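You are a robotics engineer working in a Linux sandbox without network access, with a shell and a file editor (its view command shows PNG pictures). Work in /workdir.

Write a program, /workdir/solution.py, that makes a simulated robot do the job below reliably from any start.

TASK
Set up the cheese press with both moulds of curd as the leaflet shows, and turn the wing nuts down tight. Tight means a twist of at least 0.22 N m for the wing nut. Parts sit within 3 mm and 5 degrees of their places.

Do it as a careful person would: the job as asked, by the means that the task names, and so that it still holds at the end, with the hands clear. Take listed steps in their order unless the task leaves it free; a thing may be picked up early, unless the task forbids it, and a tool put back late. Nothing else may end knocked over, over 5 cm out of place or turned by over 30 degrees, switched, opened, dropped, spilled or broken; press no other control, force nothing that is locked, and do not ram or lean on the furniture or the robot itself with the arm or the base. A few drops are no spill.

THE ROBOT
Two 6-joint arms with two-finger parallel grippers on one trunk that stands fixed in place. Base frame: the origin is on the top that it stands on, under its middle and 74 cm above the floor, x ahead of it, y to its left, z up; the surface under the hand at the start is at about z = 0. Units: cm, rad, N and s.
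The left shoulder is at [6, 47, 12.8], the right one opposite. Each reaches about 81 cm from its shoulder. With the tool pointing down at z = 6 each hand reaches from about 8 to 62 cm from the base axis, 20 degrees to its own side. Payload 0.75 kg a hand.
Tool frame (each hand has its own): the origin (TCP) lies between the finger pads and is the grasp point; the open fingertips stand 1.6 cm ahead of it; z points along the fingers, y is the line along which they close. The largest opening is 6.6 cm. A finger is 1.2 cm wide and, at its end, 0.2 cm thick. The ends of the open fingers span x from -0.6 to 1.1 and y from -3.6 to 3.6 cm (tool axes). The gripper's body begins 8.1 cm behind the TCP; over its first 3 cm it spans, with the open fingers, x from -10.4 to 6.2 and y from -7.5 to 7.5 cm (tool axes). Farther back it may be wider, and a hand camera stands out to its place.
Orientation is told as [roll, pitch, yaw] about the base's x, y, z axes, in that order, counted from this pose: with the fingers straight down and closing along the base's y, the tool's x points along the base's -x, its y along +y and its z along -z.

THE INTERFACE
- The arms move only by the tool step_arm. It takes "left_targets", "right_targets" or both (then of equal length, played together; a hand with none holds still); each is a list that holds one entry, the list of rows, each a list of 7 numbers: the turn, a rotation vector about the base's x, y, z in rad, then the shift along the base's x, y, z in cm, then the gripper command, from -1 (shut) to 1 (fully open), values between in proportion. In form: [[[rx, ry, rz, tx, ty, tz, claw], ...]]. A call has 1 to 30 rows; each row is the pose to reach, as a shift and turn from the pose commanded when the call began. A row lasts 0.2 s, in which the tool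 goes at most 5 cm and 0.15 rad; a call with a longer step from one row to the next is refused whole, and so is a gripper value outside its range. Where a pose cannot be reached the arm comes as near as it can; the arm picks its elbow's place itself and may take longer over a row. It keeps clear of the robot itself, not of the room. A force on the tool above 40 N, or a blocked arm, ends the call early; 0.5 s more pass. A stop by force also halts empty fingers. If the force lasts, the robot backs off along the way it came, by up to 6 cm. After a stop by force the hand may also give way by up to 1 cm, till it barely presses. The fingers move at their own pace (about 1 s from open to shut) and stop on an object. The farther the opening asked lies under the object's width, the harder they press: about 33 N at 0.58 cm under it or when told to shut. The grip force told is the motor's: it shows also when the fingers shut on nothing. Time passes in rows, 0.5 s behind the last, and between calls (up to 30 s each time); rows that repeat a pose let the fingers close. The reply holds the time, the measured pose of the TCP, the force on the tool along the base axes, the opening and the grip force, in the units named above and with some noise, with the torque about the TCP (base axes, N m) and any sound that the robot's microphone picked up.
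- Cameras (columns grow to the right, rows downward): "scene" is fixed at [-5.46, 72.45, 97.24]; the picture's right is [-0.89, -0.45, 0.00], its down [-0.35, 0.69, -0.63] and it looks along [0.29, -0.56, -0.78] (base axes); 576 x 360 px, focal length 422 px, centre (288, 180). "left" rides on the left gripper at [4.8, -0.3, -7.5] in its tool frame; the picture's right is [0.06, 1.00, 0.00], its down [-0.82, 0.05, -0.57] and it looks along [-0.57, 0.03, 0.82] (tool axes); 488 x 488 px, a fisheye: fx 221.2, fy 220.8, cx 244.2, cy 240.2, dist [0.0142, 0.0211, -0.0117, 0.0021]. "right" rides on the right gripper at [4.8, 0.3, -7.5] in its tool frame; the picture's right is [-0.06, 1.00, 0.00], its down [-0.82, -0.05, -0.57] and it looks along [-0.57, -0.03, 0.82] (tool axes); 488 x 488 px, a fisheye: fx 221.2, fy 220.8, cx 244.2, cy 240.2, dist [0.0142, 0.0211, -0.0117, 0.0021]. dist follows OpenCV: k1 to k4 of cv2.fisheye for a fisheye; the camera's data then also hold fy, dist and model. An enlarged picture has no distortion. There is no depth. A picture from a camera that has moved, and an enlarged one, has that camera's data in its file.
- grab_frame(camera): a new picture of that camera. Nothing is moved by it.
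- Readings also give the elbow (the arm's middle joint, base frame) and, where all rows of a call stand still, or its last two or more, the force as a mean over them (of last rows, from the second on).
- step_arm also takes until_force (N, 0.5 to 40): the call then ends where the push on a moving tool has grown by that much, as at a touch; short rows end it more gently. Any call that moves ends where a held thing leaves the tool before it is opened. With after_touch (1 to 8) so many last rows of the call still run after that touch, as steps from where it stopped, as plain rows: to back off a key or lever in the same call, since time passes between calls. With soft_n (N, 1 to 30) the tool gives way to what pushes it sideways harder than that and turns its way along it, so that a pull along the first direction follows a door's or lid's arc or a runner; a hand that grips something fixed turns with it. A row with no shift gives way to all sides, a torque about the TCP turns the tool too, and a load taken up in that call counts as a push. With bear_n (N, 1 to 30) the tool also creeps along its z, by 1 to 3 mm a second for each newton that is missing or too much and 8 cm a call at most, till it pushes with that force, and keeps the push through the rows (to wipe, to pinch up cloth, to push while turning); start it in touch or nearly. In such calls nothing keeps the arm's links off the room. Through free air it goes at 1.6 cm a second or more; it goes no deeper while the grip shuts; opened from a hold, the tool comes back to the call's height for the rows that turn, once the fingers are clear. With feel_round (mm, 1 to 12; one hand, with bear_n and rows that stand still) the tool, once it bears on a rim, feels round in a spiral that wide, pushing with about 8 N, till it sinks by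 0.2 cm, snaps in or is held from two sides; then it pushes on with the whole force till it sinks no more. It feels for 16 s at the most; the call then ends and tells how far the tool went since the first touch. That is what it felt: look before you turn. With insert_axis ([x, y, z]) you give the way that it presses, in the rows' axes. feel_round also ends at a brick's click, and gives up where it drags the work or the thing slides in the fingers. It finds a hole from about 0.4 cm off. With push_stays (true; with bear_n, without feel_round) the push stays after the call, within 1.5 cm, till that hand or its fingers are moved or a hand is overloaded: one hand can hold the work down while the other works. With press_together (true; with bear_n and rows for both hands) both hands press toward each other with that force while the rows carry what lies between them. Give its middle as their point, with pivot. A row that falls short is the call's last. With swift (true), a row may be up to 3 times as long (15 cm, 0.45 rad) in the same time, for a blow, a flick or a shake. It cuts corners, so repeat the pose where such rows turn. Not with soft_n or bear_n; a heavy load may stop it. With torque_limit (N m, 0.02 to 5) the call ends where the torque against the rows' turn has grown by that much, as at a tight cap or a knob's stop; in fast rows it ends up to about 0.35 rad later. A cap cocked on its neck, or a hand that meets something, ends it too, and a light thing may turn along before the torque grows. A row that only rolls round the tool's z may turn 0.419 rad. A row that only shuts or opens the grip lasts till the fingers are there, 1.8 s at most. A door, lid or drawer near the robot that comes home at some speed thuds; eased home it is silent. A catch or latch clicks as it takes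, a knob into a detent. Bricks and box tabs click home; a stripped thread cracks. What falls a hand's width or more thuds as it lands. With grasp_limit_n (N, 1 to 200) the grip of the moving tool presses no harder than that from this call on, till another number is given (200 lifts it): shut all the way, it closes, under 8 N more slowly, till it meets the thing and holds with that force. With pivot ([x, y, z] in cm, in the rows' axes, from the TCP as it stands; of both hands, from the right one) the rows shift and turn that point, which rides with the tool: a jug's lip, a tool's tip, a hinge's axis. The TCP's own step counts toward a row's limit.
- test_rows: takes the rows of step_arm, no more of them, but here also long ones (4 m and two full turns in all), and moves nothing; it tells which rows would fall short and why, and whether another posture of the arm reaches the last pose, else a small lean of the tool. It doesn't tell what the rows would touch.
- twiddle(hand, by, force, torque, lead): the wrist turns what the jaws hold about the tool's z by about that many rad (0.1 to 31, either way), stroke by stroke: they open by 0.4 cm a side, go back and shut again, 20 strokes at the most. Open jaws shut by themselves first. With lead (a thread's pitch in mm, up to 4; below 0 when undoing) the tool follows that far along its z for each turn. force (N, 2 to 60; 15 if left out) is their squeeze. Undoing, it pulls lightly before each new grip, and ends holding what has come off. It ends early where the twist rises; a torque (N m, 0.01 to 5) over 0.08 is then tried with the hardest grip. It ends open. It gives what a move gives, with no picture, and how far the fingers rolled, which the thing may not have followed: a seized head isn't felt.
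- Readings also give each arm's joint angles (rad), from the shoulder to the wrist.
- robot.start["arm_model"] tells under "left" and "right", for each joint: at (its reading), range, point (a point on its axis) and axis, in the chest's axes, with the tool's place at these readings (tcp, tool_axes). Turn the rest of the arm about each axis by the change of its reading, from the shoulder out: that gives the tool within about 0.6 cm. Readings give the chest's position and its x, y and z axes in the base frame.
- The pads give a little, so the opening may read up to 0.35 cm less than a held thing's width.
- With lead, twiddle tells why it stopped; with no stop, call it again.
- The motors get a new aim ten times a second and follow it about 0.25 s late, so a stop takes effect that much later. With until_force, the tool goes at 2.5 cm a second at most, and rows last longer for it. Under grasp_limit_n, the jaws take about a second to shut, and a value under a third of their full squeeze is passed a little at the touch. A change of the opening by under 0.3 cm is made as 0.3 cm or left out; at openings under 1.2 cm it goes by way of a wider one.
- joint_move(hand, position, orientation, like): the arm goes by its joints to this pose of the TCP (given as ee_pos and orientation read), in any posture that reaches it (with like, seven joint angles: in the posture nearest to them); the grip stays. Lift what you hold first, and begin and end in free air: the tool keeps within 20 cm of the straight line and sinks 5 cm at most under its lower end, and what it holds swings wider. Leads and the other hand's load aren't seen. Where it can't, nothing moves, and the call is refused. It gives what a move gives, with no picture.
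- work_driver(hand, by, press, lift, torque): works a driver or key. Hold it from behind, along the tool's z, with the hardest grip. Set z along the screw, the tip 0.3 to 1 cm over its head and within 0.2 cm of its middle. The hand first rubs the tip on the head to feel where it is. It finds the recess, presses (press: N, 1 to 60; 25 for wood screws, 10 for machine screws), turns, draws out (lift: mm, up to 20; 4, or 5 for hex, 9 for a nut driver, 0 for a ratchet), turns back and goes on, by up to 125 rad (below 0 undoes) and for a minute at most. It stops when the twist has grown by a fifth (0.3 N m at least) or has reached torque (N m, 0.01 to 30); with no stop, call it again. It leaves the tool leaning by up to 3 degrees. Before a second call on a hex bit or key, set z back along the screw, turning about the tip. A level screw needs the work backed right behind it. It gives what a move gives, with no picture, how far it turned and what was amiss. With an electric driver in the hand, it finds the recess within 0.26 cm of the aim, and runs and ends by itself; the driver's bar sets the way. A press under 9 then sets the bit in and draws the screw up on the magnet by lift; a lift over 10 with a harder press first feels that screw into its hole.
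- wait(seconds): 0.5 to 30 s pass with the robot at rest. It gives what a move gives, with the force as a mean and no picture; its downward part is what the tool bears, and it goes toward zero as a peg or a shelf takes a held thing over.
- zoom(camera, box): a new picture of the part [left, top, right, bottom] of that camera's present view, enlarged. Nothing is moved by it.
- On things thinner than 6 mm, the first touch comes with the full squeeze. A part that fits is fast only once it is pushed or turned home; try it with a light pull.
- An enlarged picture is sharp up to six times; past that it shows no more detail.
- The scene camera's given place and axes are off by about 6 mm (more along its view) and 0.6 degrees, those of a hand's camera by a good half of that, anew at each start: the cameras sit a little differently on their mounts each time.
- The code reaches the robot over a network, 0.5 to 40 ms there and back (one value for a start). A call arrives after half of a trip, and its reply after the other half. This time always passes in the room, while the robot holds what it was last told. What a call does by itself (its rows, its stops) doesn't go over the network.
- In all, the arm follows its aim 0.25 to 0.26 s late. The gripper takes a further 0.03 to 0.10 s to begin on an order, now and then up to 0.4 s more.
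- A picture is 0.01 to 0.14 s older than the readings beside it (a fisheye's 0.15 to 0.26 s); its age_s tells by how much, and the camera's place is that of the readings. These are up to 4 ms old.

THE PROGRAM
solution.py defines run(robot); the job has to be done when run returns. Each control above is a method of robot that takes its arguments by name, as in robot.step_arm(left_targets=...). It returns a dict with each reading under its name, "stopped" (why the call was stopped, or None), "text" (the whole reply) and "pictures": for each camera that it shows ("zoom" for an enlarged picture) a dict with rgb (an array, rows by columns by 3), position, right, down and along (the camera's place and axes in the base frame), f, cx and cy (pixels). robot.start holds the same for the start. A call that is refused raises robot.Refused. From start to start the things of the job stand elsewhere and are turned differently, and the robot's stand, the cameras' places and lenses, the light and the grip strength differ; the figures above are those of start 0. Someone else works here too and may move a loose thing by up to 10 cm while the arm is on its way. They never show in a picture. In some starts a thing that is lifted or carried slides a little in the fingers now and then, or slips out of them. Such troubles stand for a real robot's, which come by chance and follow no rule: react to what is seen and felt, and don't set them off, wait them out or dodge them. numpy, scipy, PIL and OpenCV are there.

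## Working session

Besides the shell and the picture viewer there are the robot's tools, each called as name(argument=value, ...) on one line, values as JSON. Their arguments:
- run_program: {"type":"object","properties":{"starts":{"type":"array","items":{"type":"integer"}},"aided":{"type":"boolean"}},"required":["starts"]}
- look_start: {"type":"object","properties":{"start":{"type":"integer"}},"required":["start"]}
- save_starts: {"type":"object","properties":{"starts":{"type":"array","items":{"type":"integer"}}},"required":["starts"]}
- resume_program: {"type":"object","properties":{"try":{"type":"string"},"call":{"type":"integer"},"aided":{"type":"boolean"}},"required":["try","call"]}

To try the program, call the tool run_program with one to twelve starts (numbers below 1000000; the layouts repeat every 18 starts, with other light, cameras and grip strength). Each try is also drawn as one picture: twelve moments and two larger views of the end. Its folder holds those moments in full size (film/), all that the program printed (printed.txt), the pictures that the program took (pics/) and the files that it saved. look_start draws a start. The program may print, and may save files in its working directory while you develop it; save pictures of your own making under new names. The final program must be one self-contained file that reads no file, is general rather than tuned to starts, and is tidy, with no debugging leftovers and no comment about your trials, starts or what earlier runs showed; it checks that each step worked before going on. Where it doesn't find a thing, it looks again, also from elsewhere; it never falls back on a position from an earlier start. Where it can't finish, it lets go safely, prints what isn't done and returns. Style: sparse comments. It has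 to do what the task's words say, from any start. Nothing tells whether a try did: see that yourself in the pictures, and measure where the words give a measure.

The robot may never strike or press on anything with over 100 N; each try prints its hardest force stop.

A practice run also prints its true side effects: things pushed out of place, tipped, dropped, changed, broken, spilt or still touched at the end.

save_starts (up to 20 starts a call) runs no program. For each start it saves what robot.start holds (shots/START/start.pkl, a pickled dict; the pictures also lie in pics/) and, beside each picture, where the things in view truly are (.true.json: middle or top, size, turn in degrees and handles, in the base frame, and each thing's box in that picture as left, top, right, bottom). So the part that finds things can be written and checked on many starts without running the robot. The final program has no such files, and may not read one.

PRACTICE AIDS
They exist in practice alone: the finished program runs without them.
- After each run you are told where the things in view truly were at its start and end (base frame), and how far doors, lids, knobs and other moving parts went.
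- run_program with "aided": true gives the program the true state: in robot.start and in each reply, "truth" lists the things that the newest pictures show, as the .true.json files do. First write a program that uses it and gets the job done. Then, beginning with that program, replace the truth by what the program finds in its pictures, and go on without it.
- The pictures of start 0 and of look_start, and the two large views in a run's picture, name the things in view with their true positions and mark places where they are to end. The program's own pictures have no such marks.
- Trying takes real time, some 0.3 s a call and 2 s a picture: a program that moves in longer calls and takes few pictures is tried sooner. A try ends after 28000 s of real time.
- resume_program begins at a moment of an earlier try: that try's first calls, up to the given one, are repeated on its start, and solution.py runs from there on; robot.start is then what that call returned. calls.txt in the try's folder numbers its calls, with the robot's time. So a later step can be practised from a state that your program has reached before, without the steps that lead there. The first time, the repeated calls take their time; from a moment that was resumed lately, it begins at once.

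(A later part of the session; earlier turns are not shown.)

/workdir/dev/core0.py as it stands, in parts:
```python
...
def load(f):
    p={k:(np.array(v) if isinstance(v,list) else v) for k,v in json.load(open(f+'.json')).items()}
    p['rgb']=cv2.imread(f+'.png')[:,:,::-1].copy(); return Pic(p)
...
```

```bash
cd /workdir && cat dev/t1.py dev/t3.py dev/x_lib.py dev/x_kin.py mont.py
```

```text
import sys,pickle,glob; sys.path[:0]=['/workdir','/workdir/dev']
exec(''.join(open(f'/workdir/src/{n}.py').read() for n in ('a_base','b_shapes','c_vision')))
from mont import mont
from scipy.optimize import least_squares
np.set_printoptions(precision=2,suppress=True,linewidth=200)
ST=pickle.load(open('/workdir/shots/7/start.pkl','rb'))
CH={h:Chain(ST['arm_model'][h],[0,0,12.8]) for h in('left','right')}
def toolpose(r,h): return frame(r[h+'_ee_pos'],Rotation.from_euler('xyz',r[h+'_orientation']).as_rotvec())@frame(v=(0,np.pi,0))
def getlog(run):
    L=pickle.load(open(f'/workdir/runs/{run}/log.pkl','rb'));out=[];last=ST
    for n,name,k,r in L:
        if 'left_ee_pos' in r: last=r
        if name in('grab_frame','zoom') and k['camera']!='scene':
            h=k['camera'];p=Picture(list(r['pictures'].values())[0]);p.h=h;p.n=n;p.q=np.array(last[h+'_joint angles'])[Chain.JOINTS];p.w=last[h+'_grip_width'];p.tool=toolpose(last,h);out.append(p)
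    return out
def campose(p,x): return CH[p.h].pose(p.q+x[:6])@frame(x[9:12],x[6:9])@inv(CH[p.h].pose(p.q))@p.told
def setfing(p,x):
    T=CH[p.h].pose(p.q+x[:6])@inv(CH[p.h].pose(p.q))@p.tool;p.true_tool=T
    p.blockers=[(T,[Solid([(a*xx,s*(p.w/2+yy),z) for a in(1,-1) for xx,ys,z in((.65,(-.05,.3),1.65),(2.2,(-.05,3.8),-4.5),(2.2,(-.05,3.8),-8)) for yy in ys]) for s in(1,-1)])]
def draw(p,items,scale=1,crop=None):
    im=cv2.resize(np.clip(p.rgb,0,255).astype(np.uint8)[:,:,::-1].copy(),None,fx=scale,fy=scale,interpolation=cv2.INTER_CUBIC)
    for (shape,pose,*o),col in zip(items,itertools.cycle([(0,255,0),(255,0,255),(0,255,255),(255,255,0)])):
        E=p.outline(shape,pose,*o)
        if len(E):
          for u in p.project(apply(pose,E[:,:3])): cv2.circle(im,tuple((u*scale*4-2).astype(int)),4,col,-1,shift=2)
    return im
S0=np.r_[rad([2,1.5,1.5,3.5,2.5,2]),rad([.4]*3),[.3]*3]
def calibrate(pics,press0,x0):
    x=np.r_[x0['right'],x0['left'],press0];P=np.diag(np.r_[S0,S0,1,1,rad(2)]**2);out=[]
    for p in pics:
        o=0 if p.h=='right' else 12
        def seen(x): return campose(p,x0_[o:o+12])@inv(campose(p,x[o:o+12]))@flat(x[24],x[25],0,x[26])
        x0_=x.copy();p.pose=campose(p,x[o:o+12]);setfing(p,x[o:o+12])
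        T0=seen(x);_,H=jacobian(lambda d:gap(seen(x+d),T0),27)
        _,G=jacobian(lambda d:gap(p.pose@inv(nudged(p.pose,d))@T0,T0),6)
        slack=G@spread_of(.1,.05)@G.T
        Sg=H@P@H.T+slack
        first=np.trace(Sg[3:,3:])>.3
        T,cov,share,n=fit(p,PRESS,T0,Sg,(14,10,6,4,2.5,2,1.5) if first else (4,2.5,2,1.5))
        d=gap(T,T0);K=P@H.T@inv(Sg)
        if share>.5 and n>60: x=x+K@d;P=P-K@(Sg-cov)@K.T
        out.append((p.n,share,n,*np.degrees(d[:3]),*d[3:]));p.seen=T
    return x,P,np.array(out)
X0={'right':np.r_[rad([-1.4,.5,-1,4.2,1.2,-.4]),np.zeros(6)],'left':np.r_[rad([-1,.5,-.7,2.6,-1.6,-.2]),np.zeros(6)]}
if __name__=='__main__':
    import time
    for run in('004_start7','004_start43','005_start7','005_start61'):
        pics=[p for p in getlog(run) if p.dist is not None]
        pics=pics[:52] if run<'005' else pics[6:16]+pics[22:24]
        t=time.time();x,P,o=calibrate(pics,[25.3,-5.2,np.pi/2],X0)
        print(run,time.time()-t,'R',np.degrees(x[:9]),x[9:12],'L',np.degrees(x[12:21]),x[21:24],x[24:26],np.degrees(x[26]));print(' sd',np.degrees(np.sqrt(np.diag(P))[:9]),np.sqrt(np.diag(P))[[9,10,11,24,25]])
        if run=='004_start7': print(o[:12])
        k=o[:,0]>0;k[:5]=False;k[26:31]=False;print(' share',o[:,1].min(),o[:,1].mean(),'rms',o[k,3:].std(0))
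exec(open('/workdir/dev/t1.py').read().split("if __name__")[0])
data=pickle.load(open('/workdir/tmp/caldata.pkl','rb'))
def grav(h,q):
    T,ax,pt=CH[h].links(q)
    ms=[(1,(pt[1]+pt[2])/2,0.6),(2,(pt[2]+pt[4])/2,.9),(4,(pt[4]+pt[5])/2,.4),(5,(pt[5]+T[:3,3])/2,.6)]
    return np.array([sum(m*ax[j]@np.cross(c-pt[j],[0,0,-.0981]) for k,c,m in ms if k>=j) for j in range(6)])
def run(D,use,show=False):
    N=12+6+6+3+3
    sig=np.r_[S0*np.r_[[3]*6,[1]*6],np.r_[rad([1,1,.001]),1,1,1]*(1 if 'base' in use else 1e-4),np.ones(6)*(.02 if 'gain' in use else 1e-6),np.ones(3)*(.01 if 'sag' in use else 1e-7),np.ones(3)*(.5 if 'len' in use else 1e-5)]
    sig=np.r_[sig,sig,3,3,.05 if 'yaw' in use else 1e-5];x0=np.r_[X0['right'],np.zeros(N-12),X0['left'],np.zeros(N-12),25.3,-5.2,np.pi/2]
    for d in D:
        d['g']=grav(d['h'],d['q']);d['L']=np.linalg.cholesky(inv(d['cov']+spread_of(.03,.015))).T;d['X']=inv(CH[d['h']].pose(d['q']))@d['told']
    def res1(d,y,pr):
        q=d['q']+y[:6]+y[18:24]*(d['q']-[1.1,.2,1.3,0,1.6,0])+np.r_[0,y[24]*d['g'][1],y[25]*d['g'][2],0,y[26]*d['g'][4],0]
        T,ax,pt=CH[d['h']].links(q)
        for k,(a,b) in enumerate(((1,2),(2,4))): T=shifted(T,y[27+k]*(pt[b]-pt[a])/30)
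        B=frame(CH[d['h']].shoulder);C=B@frame(y[15:18],y[12:15])@inv(B)@T@frame(y[9:12],y[6:9])@d['X']
        return gap(d['T'],d['pose']@inv(C)@flat(pr[0],pr[1],0,pr[2]))
    x=x0.copy()
    for it in range(4):
        H=np.diag(sig**-2.);b=-(x-x0)/sig**2;R=[];E=[]
        for d in D:
            o=0 if d['h']=='right' else N;idx=np.r_[o:o+N,2*N:2*N+3]
            e,J=jacobian(lambda v:res1(d,(x[idx]+v)[:N],(x[idx]+v)[N:]),N+3)
            r=d['L']@e;J=d['L']@J;w=1/(1+r@r/40);R.append(r@r);E.append(np.r_[np.degrees(e[:3]),e[3:]])
            H[np.ix_(idx,idx)]+=w*J.T@J;b[idx]-=w*J.T@r
        x+=np.linalg.solve(H,b)
    print(use,'chi2 med %.1f mean %.1f'%(np.median(R),np.mean(R)),'rms',np.std(E,0),'press',x[-3:-1],np.degrees(x[-1:]))
    for o in(0,N):
        y=x[o:o+N];print('    off',np.degrees(y[:6]),'mount',np.degrees(y[6:9]),y[9:12],*(['base',np.degrees(y[12:14]),y[15:18]] if 'base' in use else []),*(['gain',y[18:24]*100] if 'gain' in use else []),*(['sag',np.degrees(y[24:27])] if 'sag' in use else []),*(['len',y[27:29]] if 'len' in use else []))
    return np.array(E),R
if __name__=='__main__':
  for use in((),('yaw',),('base',),('gain',),('sag',),('len',),('base','gain','sag','len')): run(data[7],use)
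  for k in(25,43,61): run(data[k],())
import numpy as np, cv2, pickle
from scipy.spatial.transform import Rotation as Rot
R0=np.diag([-1.,1.,-1.])
def rpy(r,p,y): return Rot.from_euler('xyz',[r,p,y]).as_matrix()@R0
LOG=[]
class X:
    def __init__(s,robot):
        s.robot=robot; s.r=robot.start; s.grip={'left':1.,'right':1.}; s.n=0
    def pose(s,h): return np.array(s.r[h+'_ee_pos']), rpy(*s.r[h+'_orientation'])
    def call(s,name,**k):
        r=getattr(s.robot,name)(**k); s.n+=1
        if 'left_ee_pos' in r: s.r=r
        LOG.append((s.n,name,k,r)); return r
    def rel(s,h,d,rv=(0,0,0),grip=None,step=4.,hold=0,**k):
        if grip is not None: s.grip[h]=grip
        d=np.array(d,float);rv=np.array(rv,float)
        n=max(1,int(np.ceil(max(np.linalg.norm(d)/step,np.linalg.norm(rv)/0.14))))
        rows=[[*(rv*i/n),*(d*i/n),s.grip[h]] for i in range(1,n+1)]
        rows+= [rows[-1]]*hold
        return s.call('step_arm',**{h+'_targets':[[[float(v) for v in r] for r in rows]]},**k)
    def go(s,h,p,R=None,it=1,**k):
        for i in range(it):
            p0,R0_=s.pose(h)
            rv=Rot.from_matrix(R@R0_.T).as_rotvec() if R is not None else (0,0,0)
            r=s.rel(h,np.array(p)-p0,rv,**k)
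        return r
    def show(s,h,tag=''):
        r=s.r; print(s.n,tag,r['time_s'],r[h+'_ee_pos'],r[h+'_orientation'],r[h+'_wrist_force'],r[h+'_torque'],r[h+'_grip_width'],r[h+'_finger_force'],r['stopped'])
    def pic(s,c): return s.call('grab_frame',camera=c)['pictures'][c]
    def zoom(s,c,box): return s.call('zoom',camera=c,box=[float(b) for b in box])['pictures']['zoom']
    def zoom_at(s,c,pic,P,size):
        u=proj(pic,np.array(P,float))
        W,H=(576,360) if c=='scene' else (488,488)
        w=size;hh=size*H/W
        x=np.clip(u[0]-w/2,0,W-w);y=np.clip(u[1]-hh/2,0,H-hh)
        return s.zoom(c,[x,y,x+w,y+hh])
    def save(s): pickle.dump(LOG,open('log.pkl','wb'))
def proj(p,P):
    d=P-p['position']; x=d@p['right'];y=d@p['down'];z=d@p['along']
    if 'dist' in p and p['dist'] is not None:
        r=np.hypot(x,y)+1e-9; t=np.arctan2(r,z); k=p['dist']
        td=t*(1+k[0]*t**2+k[1]*t**4+k[2]*t**6+k[3]*t**8)
        return np.stack([p['f']*td*x/r+p['cx'],p['fy']*td*y/r+p['cy']],-1)
    return np.stack([p['f']*x/z+p['cx'],p['f']*y/z+p['cy']],-1)
JJ=[0,1,3,4,5,6]
def rot(v): return Rot.from_rotvec(v).as_matrix()
def frame(R=None,p=(0,0,0)):
    T=np.eye(4); T[:3,3]=p
    if R is not None: T[:3,:3]=R
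    return T
class Kin:
    def __init__(s,m): s.m=m
    def fk(s,q):
        m=s.m;T=frame(None,[0,0,12.8]);ax=[];pt=[]
        for j,a in zip(JJ,q):
            p=np.array(m['point'][j]);w=np.array(m['axis'][j]);w/=np.linalg.norm(w)
            ax.append(T[:3,:3]@w);pt.append(T[:3,:3]@p+T[:3,3])
            R=rot(w*(a-m['at'][j]));T=T@frame(R,p-R@p)
        T=T@frame(Rot.from_matrix(np.array(m['tool_axes']).T).as_matrix(),m['tcp']);ax=np.array(ax)
        return T,np.r_[ax.T,np.cross(ax,T[:3,3]-np.array(pt)).T]
    def ik(s,T,q):
        q=np.array(q,float)
        for i in range(12):
            A,J=s.fk(q);q+=np.clip(np.linalg.solve(J,delta(T,A)),-.4,.4)
        return q
def delta(A,B): return np.r_[Rot.from_matrix(A[:3,:3]@B[:3,:3].T).as_rotvec(),A[:3,3]-B[:3,3]]
import sys, cv2, numpy as np
def mont(files,out,cols=2,scale=1.0):
    ims=[cv2.imread(f) if isinstance(f,str) else f for f in files]
    ims=[cv2.resize(i,None,fx=scale,fy=scale,interpolation=cv2.INTER_CUBIC if scale>1 else cv2.INTER_AREA) for i in ims]
    h=max(i.shape[0] for i in ims); w=max(i.shape[1] for i in ims)
    rows=(len(ims)+cols-1)//cols
    M=np.zeros((rows*h,cols*w,3),np.uint8)
    for k,i in enumerate(ims):
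        M[k//cols*h:k//cols*h+i.shape[0],k%cols*w:k%cols*w+i.shape[1]]=i
        if isinstance(files[k],str): cv2.putText(M,files[k].split('/')[-1][:-4],(k%cols*w+3,k//cols*h+14),0,0.45,(0,255,255),1)
    cv2.imwrite(out,M)
if __name__=='__main__':
    mont(sys.argv[4:],sys.argv[1],int(sys.argv[2]),float(sys.argv[3]))
```

View /workdir/start0/pics/000_scene.png

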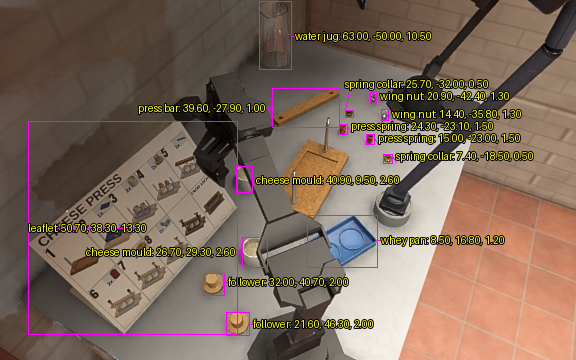

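```bash
cd /workdir && cat dev/t2.py dev/t4.py dev/x3.py dev/x1.py; ls runs/003_start7 runs/003_start7/pics | head -80; python3 -c "
import json
d=json.load(open('shots/7/pics/000_scene.true.json'))
print(json.dumps(d)[:3000])"; ls shots/7/pics
```

```text
exec(open('/workdir/dev/t1.py').read().split("if __name__")[0])
data={}
for key,runs in ((7,('004_start7','005_start7')),(25,('004_start25',)),(43,('004_start43',)),(61,('005_start61',))):
    D=[]
    for run in runs:
        pics=[p for p in getlog(run) if p.dist is not None]
        pics=pics[:52] if run<'005' else pics[6:16]+pics[22:32]
        for p in pics:
            x=X0[p.h];p.pose=campose(p,x);setfing(p,x)
            T0=flat(*({'right':[24.9,-4.6],'left':[26,-5.3]}[p.h]),0,np.pi/2)
            _,G=jacobian(lambda d:gap(p.pose@inv(nudged(p.pose,d))@T0,T0),6)
            T,cov,share,n=fit(p,PRESS,T0,G@spread_of(1.5,1)@G.T,(10,8,6,4,3,2.5,2,1.5,1.5,1.5))
            if share>.7 and n>120: D.append(dict(h=p.h,q=p.q,told=p.told,pose=p.pose,T=T,cov=cov,share=share,n=p.n,run=run))
    data[key]=D;print(key,len(D),np.mean([d['share'] for d in D]))
pickle.dump(data,open('/workdir/tmp/caldata.pkl','wb'))
exec(open('/workdir/dev/t1.py').read().split("if __name__")[0])
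pics=[p for p in getlog('005_start7') if p.dist is None and p.h=='right']
ims=[]
for p in (pics[0],pics[2],pics[4]):
    im=np.clip((p.rgb/255)**.6*255,0,255).astype(np.uint8)[100:400,:,::-1]
    im=cv2.resize(im,None,fx=1.3,fy=1.3,interpolation=cv2.INTER_CUBIC);ims.append(im);print(p.w,p.focal,p.centre)
mont(ims,'/workdir/tmp/a.png',3)
def run(robot):
    x=X(robot);out=[]
    for h,sg in (('right',-1),('left',1)):
        K=Kin(robot.start['arm_model'][h])
        def read():
            p,R=x.pose(h);return K.ik(frame(R,p),np.array(x.r[h+'_joint angles'])[JJ])
        cmd=[read()]
        def to(q,n=1,hold=0,tag='',**k):
            A=K.fk(cmd[0])[0]
            rows=[[*map(float,delta(K.fk(cmd[0]+(q-cmd[0])*i/n)[0],A)),x.grip[h]] for i in range(1,n+1)]
            x.call('step_arm',**{h+'_targets':[rows+[rows[-1]]*hold]},**k);cmd[0]=q.copy()
            out.append((h,tag,x.r['time_s'],q.copy(),read(),x.r[h+'_wrist_force'],x.r[h+'_torque']))
        C=np.array([25,-5.2])
        for g in (1,.5,0,-.5,-.85,1):
            x.grip[h]=g
            if g==1: to(K.ik(frame(rpy(0,0,-sg*1.0),[18,C[1]+sg*24,26]),cmd[0]),n=14,tag='go')
            else: to(cmd[0],tag='grip')
            x.call('wait',seconds=.5);x.zoom(h,[134,130,354,350]);x.pic(h)
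        for (dx,dy,z,yaw,ro,pi) in ((0,10,24,1.2,0,0),(-5,8,24,1.2,.45,0),(5,5,24,1.2,-.2,.45),(-3,12,24,1.2,0,-.4),(0,6,24,2.4,0,0),(0,6,24,0.1,0,0),(-8,4,21,.7,0,-.3),(2,20,21,1.5,.1,0),(0,8,21,2.0,0,.35),(-2,14,29,.8,-.3,.2)):
            to(K.ik(frame(rpy(ro,pi,-sg*yaw),[C[0]+dx,C[1]+sg*dy,z]),cmd[0]),n=16,hold=2,tag='go');x.pic(h)
        q0=K.ik(frame(rpy(0,0,-sg*1.2),[25,sg*4,21]),cmd[0]);to(q0,n=14,tag='go')
        for i in range(4): to(q0,hold=4,tag='rest')
        if h=='right':
          for st in (1,-1,1):
            for i in range(10): to(cmd[0]+st*np.array([.002,.002,.004,.004,.004,.005]),tag='stair')
          for st in (-1,1,-1,1):
            to(cmd[0]+st*np.array([.02,.02,.04,.04,.04,.05]),n=2,tag='jump');to(cmd[0],tag='rest')
          for rep in range(3):
            to(cmd[0]+np.array([.03,-.03,.04,-.04,.04,.05])*(1 if rep%2 else -1),n=2,tag='jump')
            A=K.fk(cmd[0])[0];amp=np.array([.012,.012,.02,.02,.025,.03])
            rows=[[*map(float,delta(K.fk(cmd[0]+amp*(1-i//2/14)*(-1)**(i//2))[0],A)),x.grip[h]] for i in range(28)]+[[0.]*6+[x.grip[h]]]
            x.call('step_arm',**{h+'_targets':[rows]});out.append((h,'dither',x.r['time_s'],cmd[0].copy(),read(),x.r[h+'_wrist_force'],x.r[h+'_torque']))
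        to(K.ik(frame(rpy(0,0,0),[28,sg*44,30]),cmd[0]),n=16,tag='go')
    pickle.dump(out,open('fr.pkl','wb'));x.save()
def run(robot):
    x=X(robot); h='right'
    sc=robot.start['pictures']['scene']
    for P,sz in (([25,-5.5,4],170),([25,-16,5],96),([25,5,5],96),([13,20,1],120),([29,20,3],96),([26,35,2],96),([40,-33,1],140),([20,-27,1],96)):
        x.zoom_at('scene',sc,P,sz)
    r=x.pic(h); print(x.r['text']); print(LOG[-1][3]['text'])
    for p,yaw in (([27,-20,22],1.0),([25,-16,17.5],1.57),([25,-16,17.5],0.0),([25,-8,20],1.2)):
        x.go(h,p,rpy(0,0,yaw)); x.show(h,str(p)); x.go(h,p,rpy(0,0,yaw)); x.show(h)
        pic=x.pic(h)
        x.zoom_at(h,pic,[25,-16.5,12],100)
        x.zoom_at(h,pic,[25,-10,3],200)
    print(LOG[-1][3]['text'])
    for d in ([0.1,0,0],)*5+([-0.1,0,0],)*8+([0,0.1,0],)*6+([0,-0.1,0],)*8+([0,0,.1],)*6+([0,0,-.1],)*8:
        x.rel(h,d); x.show(h,str(d))
    print(x.r['text'])
    for P,yaw in (([24,-23,1.5],0.3),([32,-24,.5],0.3),([34,-47,1.3],0),([40,-23,1],0)):
        x.go(h,[P[0],P[1]-3,20],rpy(0,0,yaw))
        x.go(h,[P[0]+1,P[1],7],rpy(0,0,yaw),it=2); x.show(h)
        pic=x.pic(h); x.zoom_at(h,pic,P,130)
        x.rel(h,[0,0,10])
    x.rel(h,[0,0,0],grip=-1); x.show(h);x.pic(h); x.zoom(h,[144,110,344,310])
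    x.rel(h,[0,0,0],grip=-.3); x.show(h);x.pic(h); x.zoom(h,[144,110,344,310])
    x.save()
runs/003_start7:
calls.txt
film
film.png
log.pkl
pics
printed.txt
solution.py

runs/003_start7/pics:
000_left.json
000_left.png
000_right.json
000_right.png
000_scene.json
000_scene.png
001_zoom.json
001_zoom.png
002_zoom.json
002_zoom.png
003_zoom.json
003_zoom.png
004_zoom.json
004_zoom.png
005_zoom.json
005_zoom.png
006_zoom.json
006_zoom.png
007_zoom.json
007_zoom.png
008_zoom.json
008_zoom.png
009_right.json
009_right.png
012_right.json
012_right.png
013_zoom.json
013_zoom.png
014_zoom.json
014_zoom.png
018_right.json
018_right.png
019_zoom.json
019_zoom.png
020_zoom.json
020_zoom.png
023_right.json
023_right.png
024_zoom.json
024_zoom.png
025_zoom.json
025_zoom.png
029_right.json
029_right.png
030_zoom.json
030_zoom.png
031_zoom.json
031_zoom.png
082_right.json
082_right.png
083_zoom.json
083_zoom.png
089_right.json
089_right.png
090_zoom.json
090_zoom.png
096_right.json
096_right.png
097_zoom.json
097_zoom.png
103_right.json
103_right.png
104_zoom.json
104_zoom.png
107_right.json
107_right.png
108_zoom.json
108_zoom.png
110_right.json
110_right.png
{"time_s": 0.0, "things": [{"name": "whey pan", "centre": [12.8, 19.7, 1.2], "size": [17.0, 10.0, 2.4], "yaw": -97.0, "tilt": 0, "foot_top_z": [0.0, 2.4], "handles": [[8.0, 20.3, 1.8]], "box": [146, 186, 222, 231]}, {"name": "press bar", "centre": [40.4, -33.0, 1.0], "size": [26.0, 3.6, 2.0], "yaw": -90.0, "tilt": 0, "foot_top_z": [0.0, 2.0], "box": [332, 58, 438, 87]}, {"name": "cheese mould", "centre": [31.5, 15.5, 2.6], "size": [5.8, 5.8, 5.2], "yaw": -113.0, "tilt": 0, "foot_top_z": [0.0, 5.2], "box": [180, 114, 208, 144]}, {"name": "follower", "centre": [29.7, 33.1, 2.0], "size": [5.0, 5.0, 4.0], "yaw": -93.0, "tilt": 0, "foot_top_z":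 [0.0, 4.0], "box": [113, 138, 135, 160]}, {"name": "press spring", "centre": [15.1, -26.5, 1.5], "size": [2.2, 2.1, 3.0], "yaw": -66.0, "tilt": 0, "foot_top_z": [0.0, 3.0], "box": [373, 166, 384, 178]}, {"name": "spring collar", "centre": [21.2, -35.6, 0.5], "size": [2.6, 2.5, 1.0], "yaw": -96.0, "tilt": 0, "foot_top_z": [0.0, 1.0], "handles": [[21.2, -35.6, 0.5]], "box": [404, 138, 416, 150]}, {"name": "cheese mould", "centre": [26.4, 24.8, 2.6], "size": [5.8, 5.8, 5.2], "yaw": -71.0, "tilt": 0, "foot_top_z": [0.0, 5.2], "box": [142, 139, 172, 169]}, {"name": "follower", "centre": [21.9, 38.0, 2.0], "size": [5.0, 5.0, 4.0], "yaw": -72.0, "tilt": 0, "foot_top_z": [0.0, 4.0], "box": [94, 172, 117, 193]}, {"name": "press spring", "centre": [24.0, -23.4, 1.5], "size": [2.2, 2.1, 3.0], "yaw": -84.0, "tilt": 0, "foot_top_z": [0.0, 3.0], "box": [353, 133, 364, 144]}, {"name": "spring collar", "centre": [32.2, -24.4, 0.5], "size": [2.6, 2.5, 1.0], "yaw": -123.0, "tilt": 0, "foot_top_z": [0.0, 1.0], "handles": [[32.2, -24.4, 0.5]], "box": [351, 103, 362, 114]}, {"name": "wing nut", "centre": [7.2, -32.6, 1.3], "size": [4.4, 1.8, 2.5], "yaw": -87.0, "tilt": 0, "foot_top_z": [0.0, 2.5], "box": [401, 197, 420, 206]}, {"name": "wing nut", "centre": [34.0, -46.6, 1.3], "size": [4.4, 1.8, 2.5], "yaw": -94.0, "tilt": 0, "foot_top_z": [0.0, 2.5], "box": [435, 85, 454, 94]}, {"name": "leaflet", "centre": [49.0, 13.3, 13.3], "size": [42.0, 19.3, 26.5], "yaw": -94.0, "tilt": 0, "foot_top_z": [0.0, 26.5], "box": [77, 0, 283, 107]}, {"name": "water jug", "centre": [63.0, -55.0, 10.5], "size": [17.5, 11.9, 21.0], "yaw": -75.0, "tilt": 0, "foot_top_z": [0.0, 21.0], "handles": [[65.1, -62.8, 13.4]], "box": [425, 0, 459, 8]}]}
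000_left.json
000_left.png
000_left.true.json
000_right.json
000_right.png
000_right.true.json
000_scene.json
000_scene.png
000_scene.true.json
```

```bash
cd /workdir && python3 mont.py tmp/a.png 3 1.0 runs/003_start7/pics/{083,090,097,104,019,024}_zoom.png && ls runs/004_start7/pics | grep zoom.png
```

```text
068_zoom.png
072_zoom.png
076_zoom.png
146_zoom.png
152_zoom.png
159_zoom.png
165_zoom.png
```

View /workdir/tmp/a.png

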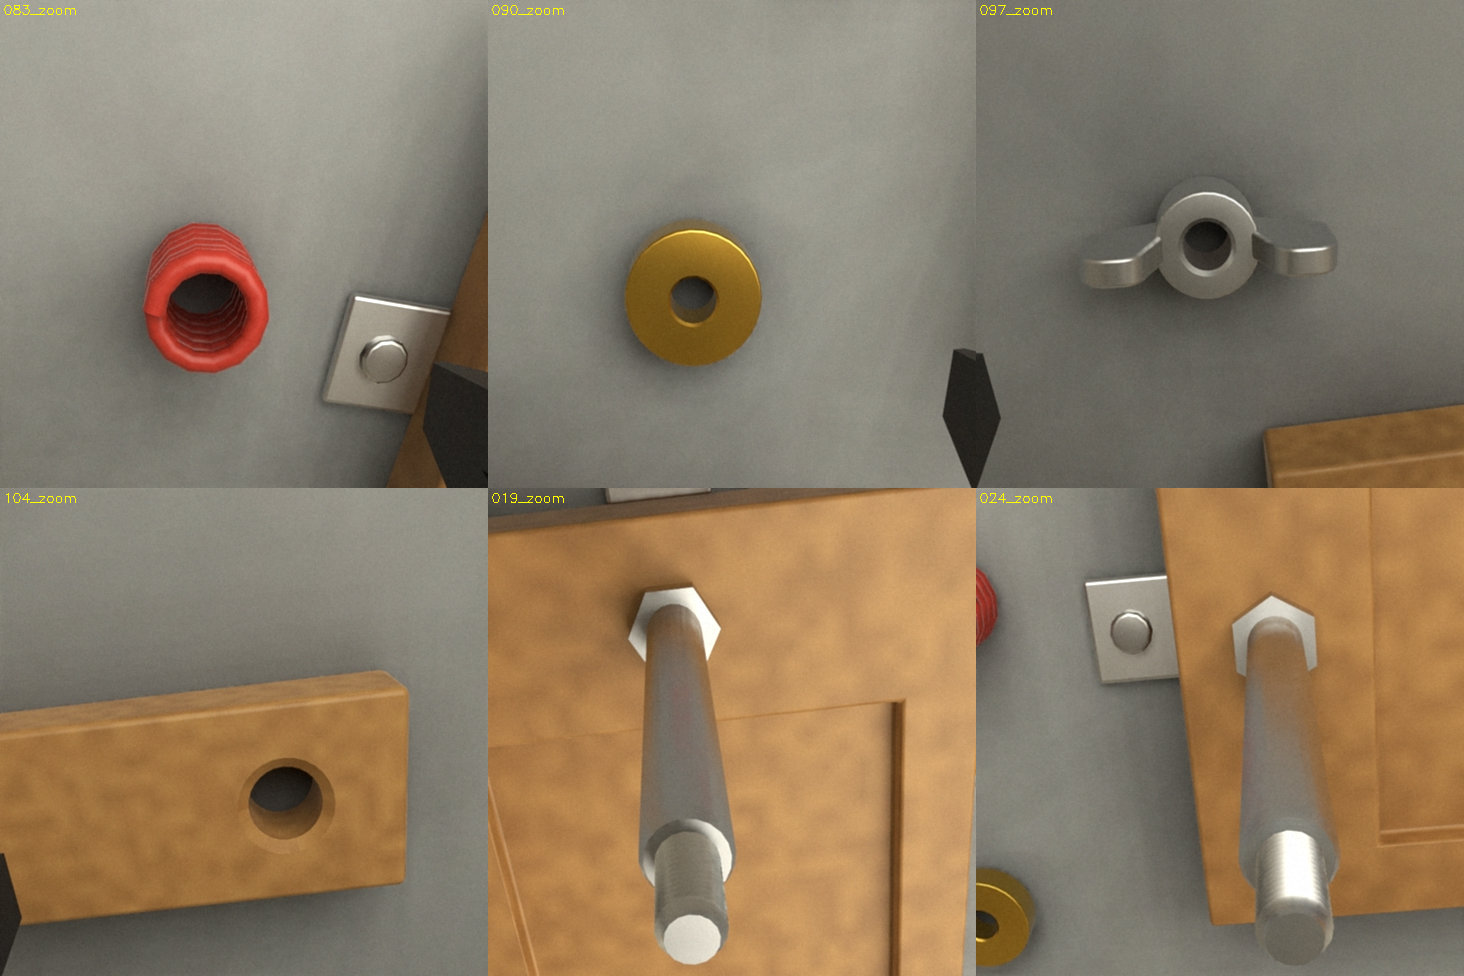

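```bash
cd /workdir && python3 mont.py tmp/a.png 3 1.0 runs/004_start7/pics/{146,152,159,165,068,072}_zoom.png; ls runs/002_start0/pics | grep png; cat dev/x2.py
```

```text
000_left.png
000_right.png
000_scene.png
002_zoom.png
003_zoom.png
004_zoom.png
005_zoom.png
006_zoom.png
007_zoom.png
008_zoom.png
009_zoom.png
010_zoom.png
011_zoom.png
def run(robot):
    x=X(robot)
    sc=robot.start['pictures']['scene']
    rng=np.random.default_rng(1)
    C=np.array([25,-5.5,2.])
    for h,sg in (('right',-1),('left',1)):
        sh=np.array([6,47.*sg])
        home=x.pose(h)[0]
        for i in range(26):
            while True:
                p=np.array([rng.uniform(12,36),rng.uniform(-8,22)*sg+C[1],rng.uniform(18,28)])
                d=p[:2]-sh
                if np.hypot(np.linalg.norm(d),p[2]+20-12.8)<59 and not (h=='left' and p[0]>28): break
            a=np.arctan2(d[1],d[0])
            yaw=a+rng.uniform(-1.4,1.4)
            x.go(h,p,rpy(0,0,yaw),hold=2); x.show(h)
            x.pic(h)
        x.go(h,[28,30*sg,30],rpy(0,0,0))
        if h=='right':
            x.go(h,[30,-25,22],rpy(0,0,0))
            for R in (rpy(1.57,0,0),rpy(1.57,0,0)@Rot.from_euler('z',1.57).as_matrix(),rpy(1.57,0,0)@Rot.from_euler('z',-1.57).as_matrix()):
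                x.go(h,[36,-15,28],R,it=2); x.show(h); x.zoom_at('scene',sc,[36,-25,28],230)
            x.go(h,[36,-15,28],rpy(1.57,0,0))
            x.go(h,home,rpy(0,0,0))
    h='left'
    for P,z,yaw,sz in (([12.8,19.7,1],12,-1.57,260),([12.8,19.7,1],8,-.3,300),([26.4,24.8,3],12,-.8,180),([21.9,38,2],10,-.4,160)):
        x.go(h,[P[0],P[1],22],rpy(0,0,yaw))
        x.go(h,[P[0]+2*np.cos(yaw),P[1]+2*np.sin(yaw),z],rpy(0,0,yaw),it=2); x.show(h)
        pic=x.pic(h); x.zoom_at(h,pic,P,sz)
        x.rel(h,[0,0,12])
    x.save()
```

View /workdir/tmp/a.png

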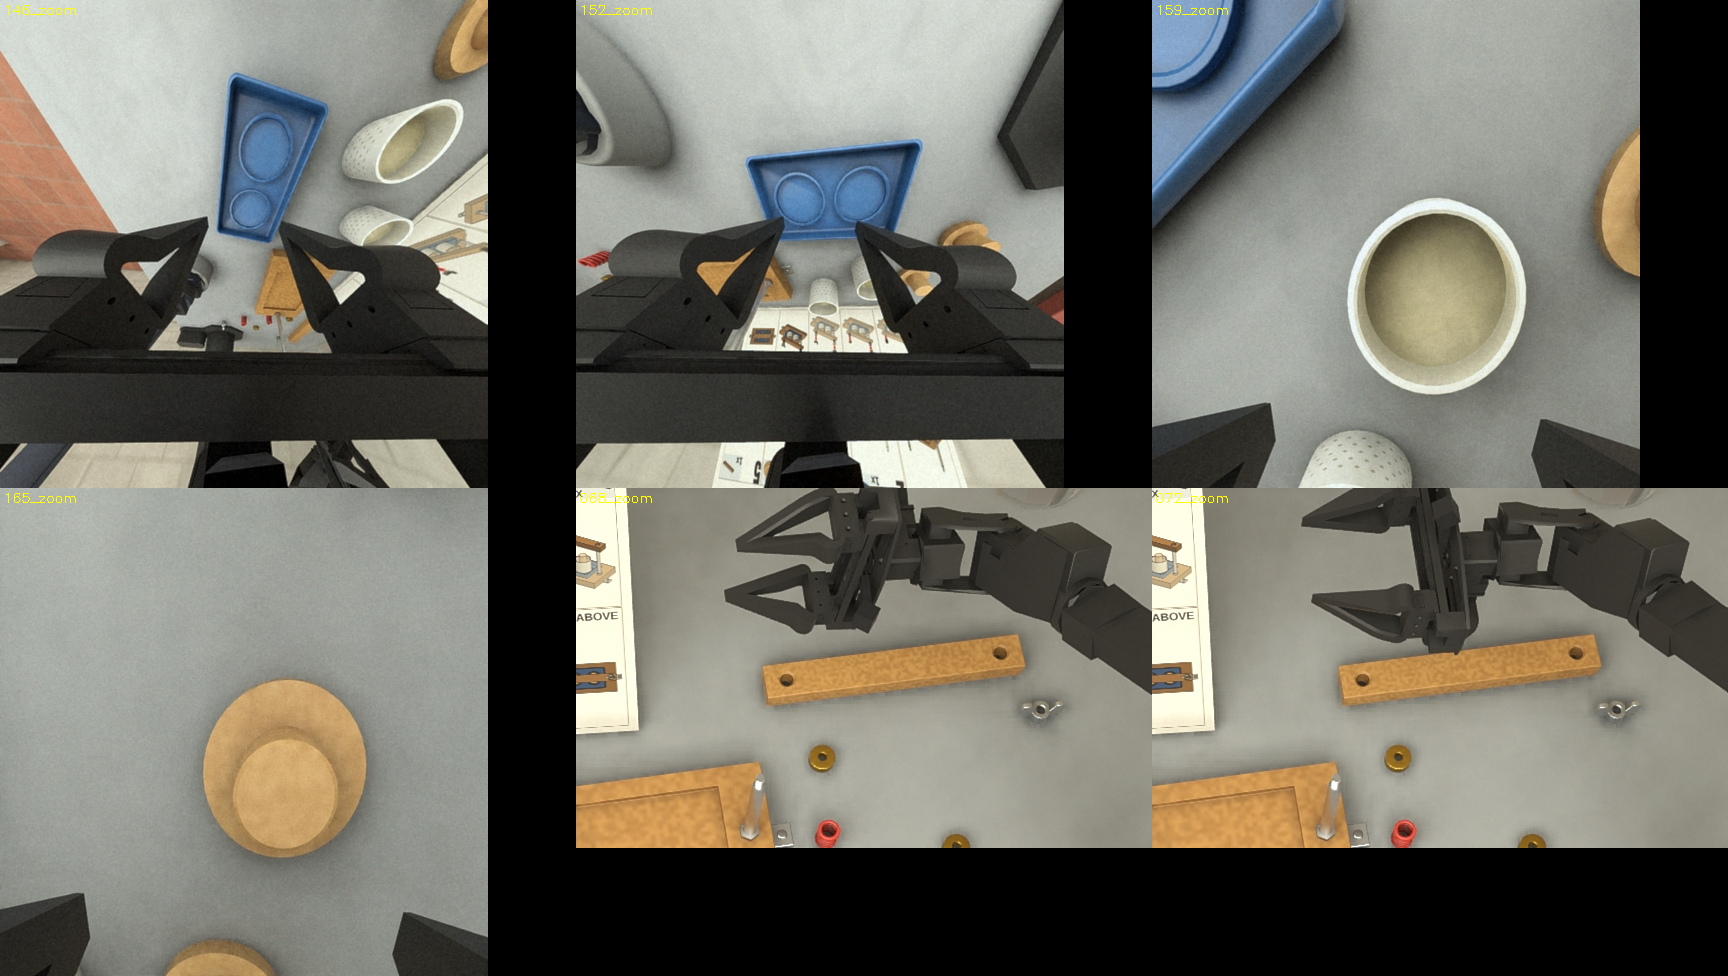

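```bash
cd /workdir && python3 mont.py tmp/a.png 3 1.0 runs/002_start0/pics/00{2,3,4,5,6,7}_zoom.png
```

```text
(no output)
```

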